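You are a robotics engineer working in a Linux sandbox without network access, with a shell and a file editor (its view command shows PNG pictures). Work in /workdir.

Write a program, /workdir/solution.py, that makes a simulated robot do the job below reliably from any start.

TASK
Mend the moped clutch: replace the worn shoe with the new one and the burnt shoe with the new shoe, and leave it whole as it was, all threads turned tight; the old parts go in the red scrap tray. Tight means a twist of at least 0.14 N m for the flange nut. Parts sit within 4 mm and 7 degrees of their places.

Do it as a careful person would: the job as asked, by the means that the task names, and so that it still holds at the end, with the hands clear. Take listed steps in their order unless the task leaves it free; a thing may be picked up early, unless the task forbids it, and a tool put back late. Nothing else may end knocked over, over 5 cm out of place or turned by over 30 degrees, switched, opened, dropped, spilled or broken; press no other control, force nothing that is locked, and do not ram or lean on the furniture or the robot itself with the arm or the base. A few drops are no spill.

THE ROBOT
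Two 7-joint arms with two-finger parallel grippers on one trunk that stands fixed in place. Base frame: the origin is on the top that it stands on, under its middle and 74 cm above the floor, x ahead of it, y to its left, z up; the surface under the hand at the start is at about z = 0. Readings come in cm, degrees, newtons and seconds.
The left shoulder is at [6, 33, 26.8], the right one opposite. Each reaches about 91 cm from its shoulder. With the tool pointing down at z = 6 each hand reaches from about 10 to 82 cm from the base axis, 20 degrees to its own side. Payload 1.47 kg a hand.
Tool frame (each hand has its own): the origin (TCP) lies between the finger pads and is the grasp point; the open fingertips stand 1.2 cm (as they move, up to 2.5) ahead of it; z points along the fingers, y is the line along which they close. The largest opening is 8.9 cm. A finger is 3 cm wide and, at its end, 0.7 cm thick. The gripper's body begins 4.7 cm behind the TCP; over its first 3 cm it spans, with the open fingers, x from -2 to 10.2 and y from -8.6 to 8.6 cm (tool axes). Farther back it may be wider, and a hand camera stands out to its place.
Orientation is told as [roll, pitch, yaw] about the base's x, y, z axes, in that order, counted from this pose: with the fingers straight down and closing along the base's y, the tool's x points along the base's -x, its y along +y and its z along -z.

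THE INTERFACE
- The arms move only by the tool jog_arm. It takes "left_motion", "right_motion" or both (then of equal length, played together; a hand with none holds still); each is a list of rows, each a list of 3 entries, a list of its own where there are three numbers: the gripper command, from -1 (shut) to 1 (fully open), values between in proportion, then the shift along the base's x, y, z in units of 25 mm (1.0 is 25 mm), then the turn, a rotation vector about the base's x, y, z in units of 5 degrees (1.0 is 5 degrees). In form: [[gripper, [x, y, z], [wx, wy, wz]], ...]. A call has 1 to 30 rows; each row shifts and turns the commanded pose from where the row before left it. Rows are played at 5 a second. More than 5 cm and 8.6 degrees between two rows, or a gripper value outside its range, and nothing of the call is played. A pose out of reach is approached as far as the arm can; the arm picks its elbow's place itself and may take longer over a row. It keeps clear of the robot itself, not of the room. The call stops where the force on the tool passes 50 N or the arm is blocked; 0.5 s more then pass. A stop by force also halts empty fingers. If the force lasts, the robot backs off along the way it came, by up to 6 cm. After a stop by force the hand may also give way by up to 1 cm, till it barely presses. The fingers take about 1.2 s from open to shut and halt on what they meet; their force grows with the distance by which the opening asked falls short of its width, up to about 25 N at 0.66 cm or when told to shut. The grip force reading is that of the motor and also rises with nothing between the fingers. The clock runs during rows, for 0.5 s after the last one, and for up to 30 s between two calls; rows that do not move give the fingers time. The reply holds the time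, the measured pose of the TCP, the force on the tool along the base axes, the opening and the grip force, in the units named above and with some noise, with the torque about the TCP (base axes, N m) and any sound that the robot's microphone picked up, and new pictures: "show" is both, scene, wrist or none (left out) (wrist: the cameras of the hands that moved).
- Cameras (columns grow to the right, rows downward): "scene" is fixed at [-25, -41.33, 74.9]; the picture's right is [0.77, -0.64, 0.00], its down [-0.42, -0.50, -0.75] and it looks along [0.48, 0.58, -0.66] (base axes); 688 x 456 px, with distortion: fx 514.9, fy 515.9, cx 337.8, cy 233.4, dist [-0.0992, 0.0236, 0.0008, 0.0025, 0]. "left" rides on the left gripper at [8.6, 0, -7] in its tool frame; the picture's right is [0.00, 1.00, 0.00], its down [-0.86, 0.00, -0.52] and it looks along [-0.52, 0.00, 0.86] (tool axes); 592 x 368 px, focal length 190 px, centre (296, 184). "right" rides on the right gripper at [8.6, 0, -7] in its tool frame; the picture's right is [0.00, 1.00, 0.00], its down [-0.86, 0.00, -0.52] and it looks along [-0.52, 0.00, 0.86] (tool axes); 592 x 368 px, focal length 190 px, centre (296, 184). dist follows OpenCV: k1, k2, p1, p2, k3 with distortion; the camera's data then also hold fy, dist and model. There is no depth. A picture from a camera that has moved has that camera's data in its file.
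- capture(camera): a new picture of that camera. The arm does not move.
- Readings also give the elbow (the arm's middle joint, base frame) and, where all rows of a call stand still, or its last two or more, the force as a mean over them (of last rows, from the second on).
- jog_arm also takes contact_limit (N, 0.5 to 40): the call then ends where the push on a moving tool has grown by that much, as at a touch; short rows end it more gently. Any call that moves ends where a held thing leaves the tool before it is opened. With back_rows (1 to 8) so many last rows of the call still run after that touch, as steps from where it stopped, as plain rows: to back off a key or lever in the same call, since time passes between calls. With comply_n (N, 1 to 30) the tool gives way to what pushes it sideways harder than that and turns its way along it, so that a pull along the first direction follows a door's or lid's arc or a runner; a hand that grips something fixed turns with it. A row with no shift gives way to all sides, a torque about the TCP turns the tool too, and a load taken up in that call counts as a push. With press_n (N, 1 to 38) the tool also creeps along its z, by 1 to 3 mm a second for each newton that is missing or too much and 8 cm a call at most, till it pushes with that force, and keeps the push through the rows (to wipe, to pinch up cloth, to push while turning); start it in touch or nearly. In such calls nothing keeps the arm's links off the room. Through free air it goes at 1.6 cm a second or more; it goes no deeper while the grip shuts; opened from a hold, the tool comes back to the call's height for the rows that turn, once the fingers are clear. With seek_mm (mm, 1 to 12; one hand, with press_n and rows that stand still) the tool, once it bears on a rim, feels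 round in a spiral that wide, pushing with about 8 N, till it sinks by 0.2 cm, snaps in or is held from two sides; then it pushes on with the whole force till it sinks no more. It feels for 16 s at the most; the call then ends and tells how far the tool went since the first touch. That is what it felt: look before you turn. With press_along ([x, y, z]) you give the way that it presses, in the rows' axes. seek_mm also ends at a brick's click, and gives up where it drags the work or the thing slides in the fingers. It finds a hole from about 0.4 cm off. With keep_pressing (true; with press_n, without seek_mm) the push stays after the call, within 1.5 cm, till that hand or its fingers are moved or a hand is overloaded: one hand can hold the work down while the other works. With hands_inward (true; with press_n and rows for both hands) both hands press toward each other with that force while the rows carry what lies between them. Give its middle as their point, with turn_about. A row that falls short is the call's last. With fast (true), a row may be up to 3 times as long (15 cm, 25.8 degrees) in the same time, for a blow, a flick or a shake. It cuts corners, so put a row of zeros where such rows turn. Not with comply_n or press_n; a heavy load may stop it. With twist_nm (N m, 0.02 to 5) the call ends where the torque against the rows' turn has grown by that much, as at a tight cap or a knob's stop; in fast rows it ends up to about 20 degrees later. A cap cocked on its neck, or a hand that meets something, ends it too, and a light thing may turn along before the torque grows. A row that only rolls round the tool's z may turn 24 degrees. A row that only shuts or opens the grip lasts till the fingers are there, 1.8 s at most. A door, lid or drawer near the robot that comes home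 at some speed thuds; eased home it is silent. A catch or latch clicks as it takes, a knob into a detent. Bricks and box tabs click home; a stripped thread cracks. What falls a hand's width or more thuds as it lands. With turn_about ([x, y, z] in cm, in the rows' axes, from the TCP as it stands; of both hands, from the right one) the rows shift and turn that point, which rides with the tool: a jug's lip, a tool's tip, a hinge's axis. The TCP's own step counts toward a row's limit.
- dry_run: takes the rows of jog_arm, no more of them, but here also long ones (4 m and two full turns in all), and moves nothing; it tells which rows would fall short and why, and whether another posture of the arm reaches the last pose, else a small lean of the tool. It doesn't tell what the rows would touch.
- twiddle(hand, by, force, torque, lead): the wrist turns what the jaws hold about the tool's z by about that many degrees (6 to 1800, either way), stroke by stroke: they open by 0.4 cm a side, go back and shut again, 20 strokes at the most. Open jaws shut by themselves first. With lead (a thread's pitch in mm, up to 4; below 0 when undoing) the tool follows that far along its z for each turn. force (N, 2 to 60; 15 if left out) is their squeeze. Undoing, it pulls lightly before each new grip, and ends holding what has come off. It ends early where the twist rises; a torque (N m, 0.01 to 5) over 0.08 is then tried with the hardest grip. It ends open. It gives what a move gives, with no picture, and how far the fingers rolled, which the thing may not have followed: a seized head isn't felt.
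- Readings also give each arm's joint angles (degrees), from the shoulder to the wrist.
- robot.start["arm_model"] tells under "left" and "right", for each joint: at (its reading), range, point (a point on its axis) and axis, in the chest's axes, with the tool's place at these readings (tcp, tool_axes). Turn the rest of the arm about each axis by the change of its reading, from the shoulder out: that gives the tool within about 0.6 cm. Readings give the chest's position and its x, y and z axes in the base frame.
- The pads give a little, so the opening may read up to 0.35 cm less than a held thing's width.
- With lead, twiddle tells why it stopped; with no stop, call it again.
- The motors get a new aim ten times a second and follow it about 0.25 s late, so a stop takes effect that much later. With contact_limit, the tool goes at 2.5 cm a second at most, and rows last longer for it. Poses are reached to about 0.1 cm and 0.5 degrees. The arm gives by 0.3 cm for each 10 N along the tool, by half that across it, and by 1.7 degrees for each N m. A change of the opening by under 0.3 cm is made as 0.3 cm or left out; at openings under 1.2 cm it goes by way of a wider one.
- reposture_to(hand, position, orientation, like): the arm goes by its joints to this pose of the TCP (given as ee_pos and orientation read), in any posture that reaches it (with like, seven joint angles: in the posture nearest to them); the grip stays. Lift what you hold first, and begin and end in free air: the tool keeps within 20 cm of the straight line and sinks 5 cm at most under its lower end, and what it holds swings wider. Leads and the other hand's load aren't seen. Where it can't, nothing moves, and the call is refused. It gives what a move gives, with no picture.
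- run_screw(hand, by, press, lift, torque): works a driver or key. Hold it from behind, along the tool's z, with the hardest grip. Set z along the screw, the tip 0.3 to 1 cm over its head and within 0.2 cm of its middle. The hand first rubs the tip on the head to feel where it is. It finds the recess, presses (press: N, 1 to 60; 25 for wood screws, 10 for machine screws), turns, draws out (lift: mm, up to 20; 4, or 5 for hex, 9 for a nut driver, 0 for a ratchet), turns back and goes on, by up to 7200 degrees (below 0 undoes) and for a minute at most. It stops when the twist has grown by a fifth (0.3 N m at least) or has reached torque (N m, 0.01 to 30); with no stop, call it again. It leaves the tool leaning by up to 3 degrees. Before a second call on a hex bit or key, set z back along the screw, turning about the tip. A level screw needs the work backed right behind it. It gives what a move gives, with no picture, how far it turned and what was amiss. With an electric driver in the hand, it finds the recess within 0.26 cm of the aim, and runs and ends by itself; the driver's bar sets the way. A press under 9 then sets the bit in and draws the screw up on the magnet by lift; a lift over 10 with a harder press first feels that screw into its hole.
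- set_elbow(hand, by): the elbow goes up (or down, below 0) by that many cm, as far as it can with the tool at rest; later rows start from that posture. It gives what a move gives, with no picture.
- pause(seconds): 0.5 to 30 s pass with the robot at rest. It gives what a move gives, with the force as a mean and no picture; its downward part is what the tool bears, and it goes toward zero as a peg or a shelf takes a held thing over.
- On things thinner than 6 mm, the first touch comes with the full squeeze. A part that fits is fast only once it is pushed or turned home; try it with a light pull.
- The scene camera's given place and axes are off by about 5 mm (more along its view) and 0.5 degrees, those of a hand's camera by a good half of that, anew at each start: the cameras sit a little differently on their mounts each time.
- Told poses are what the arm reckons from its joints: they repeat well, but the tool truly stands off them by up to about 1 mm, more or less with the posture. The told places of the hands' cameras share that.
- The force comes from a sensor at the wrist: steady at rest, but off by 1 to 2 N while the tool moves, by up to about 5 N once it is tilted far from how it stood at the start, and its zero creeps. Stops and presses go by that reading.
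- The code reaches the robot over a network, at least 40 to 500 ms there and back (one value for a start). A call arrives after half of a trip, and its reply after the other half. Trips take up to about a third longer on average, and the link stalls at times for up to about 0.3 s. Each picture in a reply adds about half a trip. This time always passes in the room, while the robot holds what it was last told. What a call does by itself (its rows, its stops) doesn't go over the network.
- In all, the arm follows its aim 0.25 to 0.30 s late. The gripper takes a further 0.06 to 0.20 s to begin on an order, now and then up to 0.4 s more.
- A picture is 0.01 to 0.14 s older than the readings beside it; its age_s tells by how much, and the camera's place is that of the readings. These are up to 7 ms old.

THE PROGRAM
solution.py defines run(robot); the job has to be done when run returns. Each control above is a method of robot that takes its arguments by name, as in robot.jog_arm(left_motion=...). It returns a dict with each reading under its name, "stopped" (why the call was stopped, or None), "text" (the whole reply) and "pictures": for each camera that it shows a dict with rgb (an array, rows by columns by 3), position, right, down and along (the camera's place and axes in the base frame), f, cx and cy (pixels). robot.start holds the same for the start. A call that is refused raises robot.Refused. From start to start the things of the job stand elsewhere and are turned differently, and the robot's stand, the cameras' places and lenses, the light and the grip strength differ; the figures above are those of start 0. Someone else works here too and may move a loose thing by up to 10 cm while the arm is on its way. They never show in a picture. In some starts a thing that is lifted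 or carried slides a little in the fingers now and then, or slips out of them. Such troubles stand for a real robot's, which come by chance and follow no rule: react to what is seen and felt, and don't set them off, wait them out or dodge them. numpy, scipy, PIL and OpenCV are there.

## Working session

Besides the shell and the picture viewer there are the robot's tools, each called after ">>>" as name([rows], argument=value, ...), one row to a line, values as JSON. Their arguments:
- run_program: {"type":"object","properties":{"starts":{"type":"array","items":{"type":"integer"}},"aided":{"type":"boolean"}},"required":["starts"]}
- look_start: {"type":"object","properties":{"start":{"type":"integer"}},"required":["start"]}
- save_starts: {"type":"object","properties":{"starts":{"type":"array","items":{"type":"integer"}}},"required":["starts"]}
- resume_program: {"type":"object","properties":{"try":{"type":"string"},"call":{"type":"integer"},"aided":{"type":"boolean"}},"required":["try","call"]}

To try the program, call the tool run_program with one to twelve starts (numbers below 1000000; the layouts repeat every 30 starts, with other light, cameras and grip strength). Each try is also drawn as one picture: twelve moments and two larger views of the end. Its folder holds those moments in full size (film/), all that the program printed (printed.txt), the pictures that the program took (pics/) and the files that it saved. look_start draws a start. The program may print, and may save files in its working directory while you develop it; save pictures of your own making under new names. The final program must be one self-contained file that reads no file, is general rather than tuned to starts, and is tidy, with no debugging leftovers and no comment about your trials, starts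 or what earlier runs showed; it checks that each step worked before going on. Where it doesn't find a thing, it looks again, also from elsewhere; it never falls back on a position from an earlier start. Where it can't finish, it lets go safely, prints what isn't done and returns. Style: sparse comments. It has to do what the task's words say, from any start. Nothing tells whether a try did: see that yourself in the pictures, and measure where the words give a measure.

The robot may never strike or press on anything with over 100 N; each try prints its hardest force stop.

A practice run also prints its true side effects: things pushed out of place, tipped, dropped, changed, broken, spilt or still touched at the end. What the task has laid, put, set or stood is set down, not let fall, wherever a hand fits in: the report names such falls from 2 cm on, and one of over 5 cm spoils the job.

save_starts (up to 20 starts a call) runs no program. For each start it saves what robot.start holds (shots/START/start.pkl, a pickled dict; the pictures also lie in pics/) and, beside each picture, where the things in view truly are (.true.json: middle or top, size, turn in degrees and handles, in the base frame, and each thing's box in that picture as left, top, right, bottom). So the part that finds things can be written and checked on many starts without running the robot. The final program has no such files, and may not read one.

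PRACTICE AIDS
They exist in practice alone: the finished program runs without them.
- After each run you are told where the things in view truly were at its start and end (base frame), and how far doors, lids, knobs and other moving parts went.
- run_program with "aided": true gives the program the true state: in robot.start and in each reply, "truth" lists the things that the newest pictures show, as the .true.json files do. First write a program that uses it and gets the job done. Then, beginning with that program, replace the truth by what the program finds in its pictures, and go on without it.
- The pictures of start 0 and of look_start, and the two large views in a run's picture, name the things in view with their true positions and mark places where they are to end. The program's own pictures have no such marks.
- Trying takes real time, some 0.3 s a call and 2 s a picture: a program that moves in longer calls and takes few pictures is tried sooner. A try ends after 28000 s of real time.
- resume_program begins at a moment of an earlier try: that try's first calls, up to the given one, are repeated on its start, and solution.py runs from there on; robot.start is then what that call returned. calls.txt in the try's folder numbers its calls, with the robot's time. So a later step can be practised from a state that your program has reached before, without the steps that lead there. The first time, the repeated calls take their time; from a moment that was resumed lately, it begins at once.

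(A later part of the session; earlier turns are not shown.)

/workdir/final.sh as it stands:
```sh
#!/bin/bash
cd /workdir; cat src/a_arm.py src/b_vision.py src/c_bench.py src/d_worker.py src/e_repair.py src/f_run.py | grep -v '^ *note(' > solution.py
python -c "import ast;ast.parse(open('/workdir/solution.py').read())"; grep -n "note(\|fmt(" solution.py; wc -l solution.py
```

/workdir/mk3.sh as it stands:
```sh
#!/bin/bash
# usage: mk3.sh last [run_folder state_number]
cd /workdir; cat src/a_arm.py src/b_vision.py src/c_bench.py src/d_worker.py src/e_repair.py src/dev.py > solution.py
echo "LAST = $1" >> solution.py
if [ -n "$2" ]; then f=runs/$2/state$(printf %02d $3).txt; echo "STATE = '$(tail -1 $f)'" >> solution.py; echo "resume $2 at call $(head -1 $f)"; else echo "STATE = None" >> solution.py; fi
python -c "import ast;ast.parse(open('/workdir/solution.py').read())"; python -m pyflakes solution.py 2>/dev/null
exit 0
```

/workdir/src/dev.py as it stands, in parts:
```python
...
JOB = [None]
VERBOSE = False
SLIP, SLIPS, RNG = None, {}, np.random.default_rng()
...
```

>>> run_program(starts=[410,394,414,416,397,413,409,402], aided=true)

```text
start 410: the program ran to its end; ended at 1091 s after 443 calls; force stops 0; side effects: none; picture: runs/063_start410/film.png
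truly, at the start (base frame, cm): new shoe middle [30.3, 5.7, 1.4], turned -39.0 degrees; new shoe middle [3.8, 21.6, 1.4], turned 169.0 degrees; blue shoe spring middle [19.7, 5.7, 5.9], turned 175.0 degrees; blue shoe spring middle [19.3, 0.3, 5.9], turned 175.0 degrees; clutch bell middle [19.5, 3.0, 6.1], turned -90.0 degrees; flange nut middle [19.5, 3.0, 9.3], turned -90.0 degrees; worn shoe middle [21.4, 2.8, 4.9], turned -90.0 degrees; burnt shoe middle [17.6, 3.2, 4.9], turned 90.0 degrees; red scrap tray top [20.5, -16.5, 0.4], turned -90.0 degrees; clutch leaflet middle [50.1, -6.6, 13.3], turned -93.0 degrees; red scrap tray middle [20.5, -16.5, 1.3], turned -90.0 degrees; red plug cap middle [31.4, 43.8, 3.4], turned -90.0 degrees; long head nut middle [26.0, 40.6, 2.1], turned -90.0 degrees
truly, at the end (base frame, cm): new shoe middle [21.5, 2.8, 4.9], turned -90.0 degrees; new shoe middle [17.6, 3.1, 4.9], turned 91.0 degrees; blue shoe spring middle [19.8, 5.6, 5.9], turned 177.0 degrees; blue shoe spring middle [19.3, 0.2, 5.9], turned 176.0 degrees; clutch bell middle [19.5, 3.0, 6.1], turned -90.0 degrees; flange nut middle [19.5, 3.0, 9.3], turned -96.0 degrees; worn shoe middle [24.9, -16.3, 1.8], turned 90.0 degrees; burnt shoe middle [17.9, -16.5, 1.8], turned 151.0 degrees; red scrap tray top [20.5, -16.5, 0.4], turned -90.0 degrees; red scrap tray middle [20.5, -16.5, 1.3], turned -90.0 degrees; clutch leaflet middle [50.1, -6.6, 13.3], turned -93.0 degrees; thick washer middle [20.8, 40.6, 2.1], turned -90.0 degrees; long head nut middle [26.0, 40.6, 2.1], turned -90.0 degrees; hollow dowel middle [15.6, 40.6, 1.6], turned -90.0 degrees
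END

start 394: the program ran to its end; ended at 1123 s after 407 calls; force stops 0; side effects: none; picture: runs/063_start394/film.png
truly, at the start (base frame, cm): new shoe middle [34.9, 8.2, 1.4], turned -37.0 degrees; new shoe middle [16.3, 25.5, 1.4], turned -87.0 degrees; blue shoe spring middle [24.7, 10.7, 5.9], turned 175.0 degrees; blue shoe spring middle [24.3, 5.3, 5.9], turned 175.0 degrees; clutch bell middle [24.5, 8.0, 6.1], turned -90.0 degrees; flange nut middle [24.5, 8.0, 9.3], turned -90.0 degrees; worn shoe middle [26.4, 7.8, 4.9], turned -90.0 degrees; burnt shoe middle [22.6, 8.2, 4.9], turned 90.0 degrees; red scrap tray top [25.5, -11.5, 0.4], turned -90.0 degrees; clutch leaflet middle [55.4, -1.3, 13.3], turned -89.0 degrees; red scrap tray middle [25.5, -11.5, 1.3], turned -90.0 degrees; long head nut middle [31.0, 45.6, 2.1], turned -90.0 degrees; thick washer middle [25.8, 45.6, 2.1], turned -90.0 degrees; red plug cap middle [36.4, 48.8, 3.4], turned -90.0 degrees; hollow dowel middle [20.6, 45.6, 1.6], turned -90.0 degrees; long head nut middle [31.0, 50.0, 2.1], turned -90.0 degrees
truly, at the end (base frame, cm): new shoe middle [22.6, 8.1, 4.9], turned 91.0 degrees; new shoe middle [26.5, 7.8, 4.9], turned -91.0 degrees; blue shoe spring middle [24.7, 10.7, 5.9], turned 175.0 degrees; blue shoe spring middle [24.3, 5.2, 5.9], turned 175.0 degrees; clutch bell middle [24.5, 8.0, 6.1], turned -90.0 degrees; flange nut middle [24.5, 8.0, 9.3], turned -96.0 degrees; worn shoe middle [29.8, -12.3, 1.8], turned 90.0 degrees; burnt shoe middle [23.8, -11.3, 1.8], turned 91.0 degrees; red scrap tray top [25.5, -11.5, 0.4], turned -90.0 degrees; red scrap tray middle [25.5, -11.5, 1.3], turned -90.0 degrees; clutch leaflet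 middle [55.4, -1.3, 13.3], turned -89.0 degrees; long head nut middle [31.0, 45.6, 2.1], turned -90.0 degrees
END

start 414: the program ran to its end; ended at 909 s after 375 calls; force stops 0; side effects: none; picture: runs/063_start414/film.png
truly, at the start (base frame, cm): new shoe middle [30.3, 21.2, 1.4], turned -130.0 degrees; clutch bell middle [19.5, 8.0, 6.1], turned -90.0 degrees; flange nut middle [19.5, 8.0, 9.3], turned -90.0 degrees; worn shoe middle [21.4, 7.8, 4.9], turned -90.0 degrees; burnt shoe middle [17.6, 8.2, 4.9], turned 90.0 degrees; red scrap tray top [20.5, -11.5, 0.4], turned -90.0 degrees; clutch leaflet middle [50.5, 8.6, 13.3], turned -89.0 degrees; red plug cap middle [31.4, 48.8, 3.4], turned -90.0 degrees; long head nut middle [26.0, 45.6, 2.1], turned -90.0 degrees; long head nut middle [26.0, 50.0, 2.1], turned -90.0 degrees; new spark plug middle [31.4, 56.6, 4.7], turned -90.0 degrees; thick washer middle [20.8, 45.6, 2.1], turned -90.0 degrees; long head nut middle [26.0, 54.4, 2.1], turned -90.0 degrees; thick washer middle [20.8, 50.0, 2.1], turned -90.0 degrees; wooden peg board middle [23.8, 52.2, 1.2], turned -90.0 degrees; hollow dowel middle [15.6, 45.6, 1.6], turned -90.0 degrees
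truly, at the end (base frame, cm): new shoe middle [17.6, 8.1, 4.9], turned 91.0 degrees; new shoe middle [21.4, 7.9, 4.9], turned -90.0 degrees; blue shoe spring middle [19.8, 10.6, 5.9], turned 176.0 degrees; blue shoe spring middle [19.3, 5.2, 5.9], turned 176.0 degrees; clutch bell middle [19.5, 8.0, 6.1], turned -90.0 degrees; flange nut middle [19.5, 8.0, 9.3], turned -96.0 degrees; worn shoe middle [24.9, -12.2, 1.8], turned 90.0 degrees; burnt shoe middle [18.2, -10.8, 1.8], turned 137.0 degrees; red scrap tray top [20.5, -11.5, 0.4], turned -90.0 degrees; red scrap tray middle [20.5, -11.5, 1.3], turned -90.0 degrees; clutch leaflet middle [50.5, 8.6, 13.3], turned -89.0 degrees; thick washer middle [20.8, 45.6, 2.1], turned -90.0 degrees; hollow dowel middle [15.6, 45.6, 1.6], turned -90.0 degrees; long head nut middle [26.0, 45.6, 2.1], turned -90.0 degrees
END

start 416: the program ran to its end; ended at 980 s after 369 calls; force stops 0; side effects: none; picture: runs/063_start416/film.png
truly, at the start (base frame, cm): new shoe middle [18.8, 40.4, 1.4], turned -138.0 degrees; new shoe middle [33.7, 33.2, 1.4], turned -18.0 degrees; blue shoe spring middle [24.7, 15.7, 5.9], turned 175.0 degrees; blue shoe spring middle [24.3, 10.3, 5.9], turned 175.0 degrees; clutch bell middle [24.5, 13.0, 6.1], turned -90.0 degrees; flange nut middle [24.5, 13.0, 9.3], turned -90.0 degrees; worn shoe middle [26.4, 12.8, 4.9], turned -90.0 degrees; burnt shoe middle [22.6, 13.2, 4.9], turned 90.0 degrees; red scrap tray top [25.5, -6.5, 0.4], turned -90.0 degrees; red plug cap middle [36.4, 53.8, 3.4], turned -90.0 degrees; long head nut middle [31.0, 50.6, 2.1], turned -90.0 degrees; new spark plug middle [36.4, 61.6, 4.7], turned -90.0 degrees; long head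 nut middle [31.0, 55.0, 2.1], turned -90.0 degrees; thick washer middle [25.8, 50.6, 2.1], turned -90.0 degrees; long head nut middle [31.0, 59.4, 2.1], turned -90.0 degrees; thick washer middle [25.8, 55.0, 2.1], turned -90.0 degrees
truly, at the end (base frame, cm): new shoe middle [22.5, 13.1, 4.9], turned 90.0 degrees; new shoe middle [26.4, 12.9, 4.9], turned -90.0 degrees; blue shoe spring middle [24.7, 15.6, 5.9], turned 176.0 degrees; blue shoe spring middle [24.2, 10.2, 5.9], turned 176.0 degrees; clutch bell middle [24.5, 13.0, 6.1], turned -90.0 degrees; flange nut middle [24.5, 13.0, 9.3], turned -97.0 degrees; worn shoe middle [29.8, -7.3, 1.8], turned 90.0 degrees; burnt shoe middle [23.5, -7.2, 1.8], turned 105.0 degrees; red scrap tray top [25.5, -6.5, 0.4], turned -90.0 degrees; red scrap tray middle [25.5, -6.5, 1.3], turned -90.0 degrees; clutch leaflet middle [52.8, 22.3, 13.3], turned -86.0 degrees; thick washer middle [25.8, 50.6, 2.1], turned -90.0 degrees; hollow dowel middle [20.6, 50.6, 1.6], turned -90.0 degrees; long head nut middle [31.0, 50.6, 2.1], turned -90.0 degrees
END

start 397: the program ran to its end; ended at 1013 s after 353 calls; force stops 0; side effects: none; picture: runs/063_start397/film.png
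truly, at the start (base frame, cm): new shoe middle [0.4, 20.4, 1.4], turned -164.0 degrees; new shoe middle [22.1, 28.4, 1.4], turned 166.0 degrees; blue shoe spring middle [14.3, 5.3, 5.9], turned 175.0 degrees; clutch bell middle [14.5, 8.0, 6.1], turned -90.0 degrees; flange nut middle [14.5, 8.0, 9.3], turned -90.0 degrees; worn shoe middle [16.4, 7.8, 4.9], turned -90.0 degrees; burnt shoe middle [12.6, 8.2, 4.9], turned 90.0 degrees; red scrap tray top [15.5, -11.5, 0.4], turned -90.0 degrees; clutch leaflet middle [47.3, 1.8, 13.3], turned -91.0 degrees; red plug cap middle [26.4, 48.8, 3.4], turned -90.0 degrees; new spark plug middle [26.4, 56.6, 4.7], turned -90.0 degrees; engine leaflet middle [46.4, 74.0, 13.3], turned -90.0 degrees; long head nut middle [21.0, 45.6, 2.1], turned -90.0 degrees; wooden peg board middle [18.8, 52.2, 1.2], turned -90.0 degrees; hollow dowel middle [10.6, 54.4, 1.6], turned -90.0 degrees; hollow dowel middle [10.6, 58.8, 1.6], turned -90.0 degrees
truly, at the end (base frame, cm): new shoe middle [12.6, 8.1, 4.9], turned 91.0 degrees; new shoe middle [16.5, 7.8, 4.9], turned -91.0 degrees; blue shoe spring middle [14.8, 10.6, 5.9], turned 176.0 degrees; blue shoe spring middle [14.3, 5.2, 5.9], turned 176.0 degrees; clutch bell middle [14.5, 8.0, 6.1], turned -90.0 degrees; flange nut middle [14.5, 8.0, 9.3], turned -111.0 degrees; worn shoe middle [20.2, -10.3, 1.8], turned 90.0 degrees; burnt shoe middle [14.1, -12.0, 1.8], turned 120.0 degrees; red scrap tray top [15.5, -11.5, 0.4], turned -90.0 degrees; red scrap tray middle [15.5, -11.5, 1.3], turned -90.0 degrees; clutch leaflet middle [47.3, 1.8, 13.3], turned -91.0 degrees; hollow dowel middle [10.6, 45.6, 1.6], turned -90.0 degrees
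END

start 413: the program ran to its end; ended at 858 s after 348 calls; force stops 0; side effects: none; picture: runs/063_start413/film.png
truly, at the start (base frame, cm): new shoe middle [6.1, 17.9, 1.4], turned -115.0 degrees; new shoe middle [41.2, 26.2, 1.4], turned -91.0 degrees; blue shoe spring middle [29.7, 5.7, 5.9], turned 175.0 degrees; blue shoe spring middle [29.3, 0.3, 5.9], turned 175.0 degrees; clutch bell middle [29.5, 3.0, 6.1], turned -90.0 degrees; flange nut middle [29.5, 3.0, 9.3], turned -90.0 degrees; worn shoe middle [31.4, 2.8, 4.9], turned -90.0 degrees; burnt shoe middle [27.6, 3.2, 4.9], turned 90.0 degrees; red scrap tray top [30.5, -16.5, 0.4], turned -90.0 degrees; red scrap tray middle [30.5, -16.5, 1.3], turned -90.0 degrees; clutch leaflet middle [59.7, 2.8, 13.3], turned -88.0 degrees; long head nut middle [36.0, 40.6, 2.1], turned -90.0 degrees; thick washer middle [30.8, 40.6, 2.1], turned -90.0 degrees; red plug cap middle [41.4, 43.8, 3.4], turned -90.0 degrees; hollow dowel middle [25.6, 40.6, 1.6], turned -90.0 degrees; long head nut middle [36.0, 45.0, 2.1], turned -90.0 degrees
truly, at the end (base frame, cm): new shoe middle [27.6, 3.1, 4.9], turned 91.0 degrees; new shoe middle [31.5, 2.8, 4.9], turned -90.0 degrees; blue shoe spring middle [29.8, 5.6, 5.9], turned 176.0 degrees; blue shoe spring middle [29.3, 0.2, 5.9], turned 176.0 degrees; clutch bell middle [29.5, 3.0, 6.1], turned -90.0 degrees; flange nut middle [29.5, 3.0, 9.3], turned -96.0 degrees; worn shoe middle [34.8, -16.1, 1.8], turned 90.0 degrees; burnt shoe middle [27.3, -16.6, 1.8], turned 151.0 degrees; red scrap tray top [30.5, -16.5, 0.4], turned -90.0 degrees; red scrap tray middle [30.5, -16.5, 1.3], turned -90.0 degrees; clutch leaflet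 middle [59.7, 2.8, 13.3], turned -88.0 degrees; thick washer middle [30.8, 40.6, 2.1], turned -90.0 degrees; hollow dowel middle [25.6, 40.6, 1.6], turned -90.0 degrees; long head nut middle [36.0, 40.6, 2.1], turned -90.0 degrees
END

start 409: the program ran to its end; ended at 971 s after 343 calls; force stops 0; side effects: none; picture: runs/063_start409/film.png
truly, at the start (base frame, cm): new shoe middle [18.6, 23.3, 1.4], turned -120.0 degrees; new shoe middle [16.1, 8.0, 1.4], turned 126.0 degrees; blue shoe spring middle [29.7, 5.7, 5.9], turned 175.0 degrees; blue shoe spring middle [29.3, 0.3, 5.9], turned 175.0 degrees; clutch bell middle [29.5, 3.0, 6.1], turned -90.0 degrees; flange nut middle [29.5, 3.0, 9.3], turned -90.0 degrees; worn shoe middle [31.4, 2.8, 4.9], turned -90.0 degrees; burnt shoe middle [27.6, 3.2, 4.9], turned 90.0 degrees; red scrap tray top [30.5, -16.5, 0.4], turned -90.0 degrees; clutch leaflet middle [57.8, -3.8, 13.3], turned -105.0 degrees; red scrap tray middle [30.5, -16.5, 1.3], turned -90.0 degrees; long head nut middle [36.0, 40.6, 2.1], turned -90.0 degrees; thick washer middle [30.8, 40.6, 2.1], turned -90.0 degrees; red plug cap middle [41.4, 43.8, 3.4], turned -90.0 degrees; hollow dowel middle [25.6, 40.6, 1.6], turned -90.0 degrees; long head nut middle [36.0, 45.0, 2.1], turned -90.0 degrees
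truly, at the end (base frame, cm): new shoe middle [31.4, 2.8, 4.9], turned -90.0 degrees; new shoe middle [27.6, 3.1, 4.9], turned 90.0 degrees; blue shoe spring middle [29.7, 5.6, 5.9], turned 175.0 degrees; blue shoe spring middle [29.2, 0.2, 5.9], turned 175.0 degrees; clutch bell middle [29.5, 3.0, 6.1], turned -90.0 degrees; flange nut middle [29.5, 3.0, 9.3], turned -95.0 degrees; worn shoe middle [34.8, -16.4, 1.8], turned 89.0 degrees; burnt shoe middle [28.3, -16.2, 1.8], turned 89.0 degrees; red scrap tray top [30.5, -16.5, 0.4], turned -90.0 degrees; red scrap tray middle [30.5, -16.5, 1.3], turned -90.0 degrees; clutch leaflet middle [57.8, -3.8, 13.3], turned -105.0 degrees; thick washer middle [30.8, 40.6, 2.1], turned -90.0 degrees; hollow dowel middle [25.6, 40.6, 1.6], turned -90.0 degrees; long head nut middle [36.0, 40.6, 2.1], turned -90.0 degrees
END

start 402: the program ran to its end; ended at 963 s after 329 calls; force stops 0; side effects: none; picture: runs/063_start402/film.png
truly, at the start (base frame, cm): new shoe middle [15.1, 19.5, 1.4], turned -56.0 degrees; new shoe middle [37.9, 1.8, 1.4], turned 130.0 degrees; blue shoe spring middle [24.7, 0.7, 5.9], turned 175.0 degrees; blue shoe spring middle [24.3, -4.7, 5.9], turned 175.0 degrees; clutch bell middle [24.5, -2.0, 6.1], turned -90.0 degrees; flange nut middle [24.5, -2.0, 9.3], turned -90.0 degrees; worn shoe middle [26.4, -2.2, 4.9], turned -90.0 degrees; burnt shoe middle [22.6, -1.8, 4.9], turned 90.0 degrees; red scrap tray top [25.5, -21.5, 0.4], turned -90.0 degrees; clutch leaflet middle [55.9, -2.9, 13.3], turned -89.0 degrees; red scrap tray middle [25.5, -21.5, 1.3], turned -90.0 degrees; long head nut middle [31.0, 35.6, 2.1], turned -90.0 degrees; red plug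 cap middle [36.4, 38.8, 3.4], turned -90.0 degrees; thick washer middle [25.8, 35.6, 2.1], turned -90.0 degrees; long head nut middle [31.0, 40.0, 2.1], turned -90.0 degrees; hollow dowel middle [20.6, 35.6, 1.6], turned -90.0 degrees
truly, at the end (base frame, cm): new shoe middle [22.6, -1.9, 4.9], turned 90.0 degrees; new shoe middle [26.4, -2.1, 4.9], turned -90.0 degrees; blue shoe spring middle [24.7, 0.7, 5.9], turned 176.0 degrees; blue shoe spring middle [24.3, -4.8, 5.9], turned 176.0 degrees; clutch bell middle [24.5, -2.0, 6.1], turned -90.0 degrees; flange nut middle [24.5, -2.0, 9.3], turned 83.0 degrees; worn shoe middle [29.9, -22.2, 1.8], turned 90.0 degrees; burnt shoe middle [23.8, -21.3, 1.8], turned 90.0 degrees; red scrap tray top [25.5, -21.5, 0.4], turned -90.0 degrees; red scrap tray middle [25.5, -21.5, 1.3], turned -90.0 degrees; clutch leaflet middle [55.9, -2.9, 13.3], turned -89.0 degrees; thick washer middle [25.8, 35.6, 2.1], turned -90.0 degrees; hollow dowel middle [20.6, 35.6, 1.6], turned -90.0 degrees; long head nut middle [31.0, 35.6, 2.1], turned -90.0 degrees
END
```

```bash
cd /workdir && for s in runs/063_start*; do echo "$s missed $(grep -c missed $s/log.txt) dropped $(grep -c DROPPED $s/log.txt) mishap $(grep -c MISHAP $s/log.txt)"; grep "approach new" $s/log.txt | awk '{ if ($6+0 > 28) print }' | cut -c1-120; grep "MISHAP\|missed" $s/log.txt | cut -c1-140; done; sed -n '/tightening the nut/,$p' runs/063_start397/log.txt | grep "twiddle\|gap" | cut -c1-330
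```

```text
runs/063_start394 missed 2 dropped 0 mishap 0
[139 437] approach new shoe 47.47 54 3.0 (17.96 26.88 3.17 y124.7 t21.4,14.8)
[146 448] approach new shoe 50.81 53 3.0 (18.01 26.92 3.22 y124.5 t21.4,14.7)
[166 493] approach new shoe 50.47 53 3.0 (17.64 27.62 3.17 y136.4 t17.9,18.8)
[142 443] missed new shoe 4.12 1.44
[149 454] missed new shoe 4.15 1.46
runs/063_start397 missed 0 dropped 0 mishap 0
[132 423] approach new shoe 32.03 58 3.0 (22.63 26.78 2.96 y173.2 t1.2,9.9)
[210 586] approach new shoe 45.26 61 3.0 (1.55 19.25 3.08 y35.0 t10.3,-14.7)
runs/063_start402 missed 0 dropped 0 mishap 0
[198 566] approach new shoe 32.17 64 3.0 (17.12 19.35 2.96 y107.0 t9.6,2.9)
runs/063_start409 missed 0 dropped 0 mishap 0
[133 416] approach new shoe 40.0 97 3.0 (20.39 23.17 3.08 y79.5 t17.7,-3.3)
runs/063_start410 missed 0 dropped 3 mishap 0
[249 594] approach new shoe 50.57 36 3.0 (1.65 21.31 3.12 y115.3 t23.5,11.1)
[271 636] approach new shoe 75.13 27 3.0 (9.43 21.74 3.17 y53.2 t20.8,-15.6)
[298 687] approach new shoe 35.22 53 3.0 (19.13 20.69 2.96 y156.3 t4.0,9.2)
runs/063_start413 missed 0 dropped 0 mishap 0
[211 497] approach new shoe 42.1 63 3.0 (7.91 18.00 3.08 y83.6 t17.9,-2.0)
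runs/063_start414 missed 0 dropped 0 mishap 0
[216 510] approach new shoe 48.49 56 3.0 (13.14 19.70 3.17 y170.7 t4.2,25.7)
runs/063_start416 missed 0 dropped 0 mishap 0
[235 604] approach new shoe 38.42 39 3.0 (19.67 38.74 3.08 y-155.0 t-7.6,16.3)
[344 893] twiddle  (14.56 8.05 11.89 y-1.2 t-0.6,0.6) 2.64 [  84.  -34.  -15.  166.  -10.   48. -103.]
[346 940] twiddle  (14.50 8.06 11.59 y-1.7 t0.1,0.7) 2.64 [  84.  -33.  -15.  166.  -10.   47. -103.]
[348 989] twiddle  (14.47 8.07 11.35 y-0.9 t0.3,0.3) 2.64 [  83.  -32.  -14.  166.  -10.   47. -102.]
[350 1008] twiddle the twist at the wrist rose to the torque asked for (14.47 8.07 11.35 y160.0 t-0.1,0.1) 2.64 [ 52. -34.  21. 166.  16.  47.  39.]
[350 1008] gap -0.13
```

```bash
cd /workdir && sed -n '/fitting a new shoe for the worn/,/gripped/p' runs/063_start394/log.txt | grep -v "   path" | cut -c1-170; grep -H "approach new" runs/0[2-5]*_start4/log.txt | cut -c1-130 | tail; sed -i 's/^VERBOSE = False/VERBOSE = True/' src/dev.py; ./mk3.sh 8 063_start394 7; sed -i 's/^VERBOSE = True/VERBOSE = False/' src/dev.py
```

```text
[137 432] ===== 8 fitting a new shoe for the worn shoe real 479
[139 437]    at (18.72 25.77 9.28 y124.7 t21.5,14.7) [ 35. -32.   5. 169.  -5.  68. -14.]
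[139 437] approach new shoe 47.47 54 3.0 (17.96 26.88 3.17 y124.7 t21.4,14.8)
[140 437] refit new shoe ok n163 0.97 d[0.05 0.06 0.05] r[ 0.   0.  -0.2]
[142 443] missed new shoe 4.12 1.44
[146 448]    at (18.78 25.73 9.45 y124.3 t21.6,14.6) [ 35. -32.   5. 169.  -5.  69. -14.]
[146 448] approach new shoe 50.81 53 3.0 (18.01 26.92 3.22 y124.5 t21.4,14.7)
[147 448] refit new shoe ok n163 0.97 d[ 0.01 -0.   -0.  ] r[0.  0.  0.1]
[149 454] missed new shoe 4.15 1.46
[154 466]    at (23.26 17.79 19.04 y-91.3 t0.1,0.1) [  4. -59.  32. 161.  28.  75. 103.]
[157 471]    at (23.25 17.79 18.98 y-176.4 t0.2,0.2) [ 25. -52.  15. 162.  12.  69.  33.]
[160 475]    at (23.25 17.74 19.07 y93.5 t0.0,-0.2) [ 47. -51.  -4. 163.  -4.  68. -41.]
[163 480]    at (23.23 17.79 19.02 y8.6 t-0.0,0.2) [  68.  -54.  -23.  162.  -20.   71. -111.]
[164 480] refit bell ok n145 0.92 d[0.03 0.19 0.03] r[ 0.   0.  -0.2]
[164 480]    found new shoe 1.21 [16.48 25.51  1.4 ] yaw -87 tilt 0 TRUE ([16.3, 25.5, 1.4], -87.0, 0)
[166 493]    at (18.69 26.67 9.31 y136.4 t18.1,18.8) [ 35. -32.  -2. 169.  -6.  69.  -6.]
[166 493] approach new shoe 50.47 53 3.0 (17.64 27.62 3.17 y136.4 t17.9,18.8)
[167 493] refit new shoe ok n159 0.95 d[0.04 0.   0.06] r[0.  0.  0.1]
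[170 503] gripped new shoe 2.73 -0.05 [-0.5 -0.6  1.3]
runs/028_start4/log.txt:[121 378] approach new shoe 46.35 [78] (17.82 27.41 3.08 y124.5 t14.8,10.2)
runs/028_start4/log.txt:[143 409] approach new shoe 3.17 [2] (26.47 -28.86 2.75 y40.5 t0.0,0.0)
runs/028_start4/log.txt:[240 549] approach new shoe 6.05 [1] (36.62 9.13 2.75 y126.8 t0.0,0.0)
runs/028_start4/log.txt:[297 624] approach new shoe 6.24 [1] (36.34 14.15 2.75 y-92.2 t0.0,0.0)
resume 063_start394 at call 137
```

>>> resume_program(try="063_start394", call=137, aided=true)

```text
start 394: the program ran to its end; ended at 543 s after 55 calls; force stops 0; side effects: none; picture: runs/064_start394/film.png
truly, at the start (base frame, cm): new shoe middle [34.9, 8.2, 1.4], turned -37.0 degrees; new shoe middle [16.3, 25.5, 1.4], turned -87.0 degrees; blue shoe spring middle [24.7, 10.7, 5.9], turned 175.0 degrees; blue shoe spring middle [24.3, 5.3, 5.9], turned 175.0 degrees; clutch bell middle [24.5, 8.0, 6.1], turned -90.0 degrees; flange nut middle [24.5, 8.0, 9.3], turned -90.0 degrees; worn shoe middle [26.4, 7.8, 4.9], turned -90.0 degrees; burnt shoe middle [22.6, 8.2, 4.9], turned 90.0 degrees; red scrap tray top [25.5, -11.5, 0.4], turned -90.0 degrees; clutch leaflet middle [55.4, -1.3, 13.3], turned -89.0 degrees; red scrap tray middle [25.5, -11.5, 1.3], turned -90.0 degrees; long head nut middle [31.0, 45.6, 2.1], turned -90.0 degrees; thick washer middle [25.8, 45.6, 2.1], turned -90.0 degrees; red plug cap middle [36.4, 48.8, 3.4], turned -90.0 degrees; hollow dowel middle [20.6, 45.6, 1.6], turned -90.0 degrees; long head nut middle [31.0, 50.0, 2.1], turned -90.0 degrees
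truly, at the end (base frame, cm): new shoe middle [34.9, 8.2, 1.4], turned -37.0 degrees; new shoe middle [26.5, 7.8, 4.9], turned -91.0 degrees; blue shoe spring middle [11.9, 10.1, 0.5], turned 115.0 degrees; blue shoe spring middle [9.9, -9.9, 0.5], turned 116.0 degrees; clutch bell middle [37.9, 28.1, 2.5], turned -90.0 degrees; flange nut middle [28.0, 21.9, 0.7], turned -90.0 degrees; worn shoe middle [29.8, -12.3, 1.8], turned 90.0 degrees; burnt shoe middle [22.6, 8.2, 4.9], turned 90.0 degrees; red scrap tray top [25.5, -11.5, 0.4], turned -90.0 degrees; red scrap tray middle [25.5, -11.5, 1.3], turned -90.0 degrees; clutch leaflet middle [55.4, -1.3, 13.3], turned -89.0 degrees; long head nut middle [31.0, 45.6, 2.1], turned -90.0 degrees
END
```

```bash
cd /workdir; grep -v "   path" runs/064_start394/log.txt | cut -c1-330 | head -24
```

```text
[138 434] ===== 8 fitting a new shoe for the worn shoe real 1
[140 439]    at (18.78 25.76 9.32 y124.7 t21.4,14.7) [ 36. -32.   5. 169.  -5.  68. -14.]
[140 439] approach new shoe 47.47 54 3.0 (17.96 26.88 3.17 y124.7 t21.4,14.8)
[141 439] refit new shoe ok n163 0.98 d[0.06 0.07 0.04] r[ 0.   0.  -0.2]
[142 442]    touch 8 - [18.77, 25.73, 6.12] [0.0, -26.1, 124.7] [-0.4, 0.1, -0.4] [34.8, -24.9, 5.1, 170.8, -5.8, 59.3, -12.3]
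[143 447]    touch 17 - [18.02, 27.04, 3.15] [0.0, -26.1, 124.6] [-0.4, 0.0, -0.5] [33.2, -20.2, 4.9, 174.5, -7.8, 50.9, -11.6]
[144 449] gripped new shoe 2.94 -0.06 [-0.5  0.1  0. ]
[147 458]    at (31.44 -27.61 6.65 y34.6 t14.8,-21.4) [ 66.  58.  18.  59. -40.  79. -55.]
[148 461]    touch 6 - [31.51, -27.48, 4.22] [0.1, -26.1, 34.8] [-0.2, 0.1, -1.9] [65.9, 59.6, 17.4, 59.7, -40.4, 76.9, -54.2]
[149 463]    touch 14 stopped in row 9 (left hand): the force on the tool changed by as much as was asked; the commanded pose now lies on the row's line, as far along as the tool got [31.45, -27.57, 3.22] [0.0, -26.0, 34.8] [-0.1, -0.2, -0.4] [66.1, 60.6, 17.2, 59.5, -40.6, 76.1, -53.8]
[149 463] set down new shoe 0.11 (29.95 -24.03 0.11 y-176.3 t-0.1,0.1) (31.45 -27.57 3.22 y34.8 t14.8,-21.3)
[153 470]    at (29.84 -27.75 9.33 y-1.5 t-0.0,-0.3) [ 45.  50.  36.  75. -30.  65. -98.]
[153 470] approach new shoe 4.84 118 3.0 (29.86 -27.73 2.75 y-1.4 t0.0,0.0)
[154 470] refit new shoe ok n169 0.97 d[-0.14 -0.37  0.02] r[0.  0.  3.5]
[155 474]    touch 8 - [29.98, -28.09, 5.92] [-0.1, -0.3, 1.6] [-0.5, -0.1, -0.6] [46.4, 52.7, 33.7, 74.8, -30.5, 61.3, -94.2]
[156 475]    touch 1 - [29.97, -28.09, 5.94] [-0.1, -0.3, 2.1] [-0.1, -0.2, -0.4] [46.5, 52.6, 33.6, 74.8, -30.4, 61.3, -93.7]
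[157 479]    touch 17 - [29.9, -28.12, 2.77] [-0.1, -0.3, 2.1] [-0.2, -0.1, -0.6] [47.1, 55.4, 32.5, 75.2, -31.6, 58.2, -93.0]
[158 482] gripped new shoe 3.01 -0.0 [-0.5  0.4 -0.5]
[160 487]    at (29.51 4.00 9.75 y40.2 t0.2,0.1) [ 14.  -7.  38. 147.   7.  39. -94.]
[161 487] refit clutch ok n74 0.80 d[0.02 0.04 0.  ] r[ 0.  0. -0.]
[161 487] held new shoe ok n110 0.89 d[ 0.07 -0.34 -0.07] r[ 0.3 -0.1  1. ] (0.00 0.00 0.00 y-0.0 t0.0,0.0)
[162 490]    touch 3 - [29.45, 4.2, 8.44] [0.2, 0.0, 41.2] [-0.1, 0.0, -1.8] [13.1, -4.8, 38.1, 147.9, 5.1, 36.2, -91.8]
[163 491]    touch 1 - [29.44, 4.38, 8.41] [0.2, 0.0, 41.2] [-0.3, -0.1, -2.1] [13.1, -5.0, 38.0, 148.2, 5.3, 36.1, -92.1]
[164 492]    touch 1 - [29.44, 4.37, 8.47] [0.2, 0.0, 41.2] [-0.2, 0.0, -1.9] [13.1, -5.1, 38.0, 148.2, 5.4, 36.2, -92.2]
```

```bash
cd /workdir && ./final.sh && python lint.py; cp solution.py old/final_3.py; rm -rf old/src_v11; cp -r src old/src_v11; grep -n "open(\|pickle\|truth\|note(" solution.py | head; head -30 solution.py
```

```text
1807 solution.py
comment 181 # the elbow is at its end stop
comment 204 # moving the aim part of the way to the reading works off a steady error without hunting
comment 361 # the mat serves as a colour reference
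comment 690 # one of them bears a printed label
comment 728 # it slides through the fingers along its arc
comment 1242 # from a wide opening the fingertips would dig into the mat
comment 1410 # the force reading wanders while the tool leans far
unused local spot score
unused def run
"""Replaces both shoes of the moped clutch with the left arm, guided by its hand camera.

Lengths are in cm, angles in degrees, and poses are 4 x 4 matrices in the base frame.
"""
import itertools
from contextlib import suppress
from functools import cached_property, partial

import cv2
import numpy as np
from scipy.ndimage import gaussian_filter1d
from scipy.sparse import csgraph, csr_matrix
from scipy.spatial import ConvexHull
from scipy.spatial.distance import cdist
from scipy.spatial.transform import Rotation


class Mishap(Exception):
    """A step did not work out."""


class FellShort(Mishap):
    """The arm could not follow its path."""


class Dropped(Mishap):
    """The held part has left the fingers."""


# ---------------------------------------------------------------- poses
```

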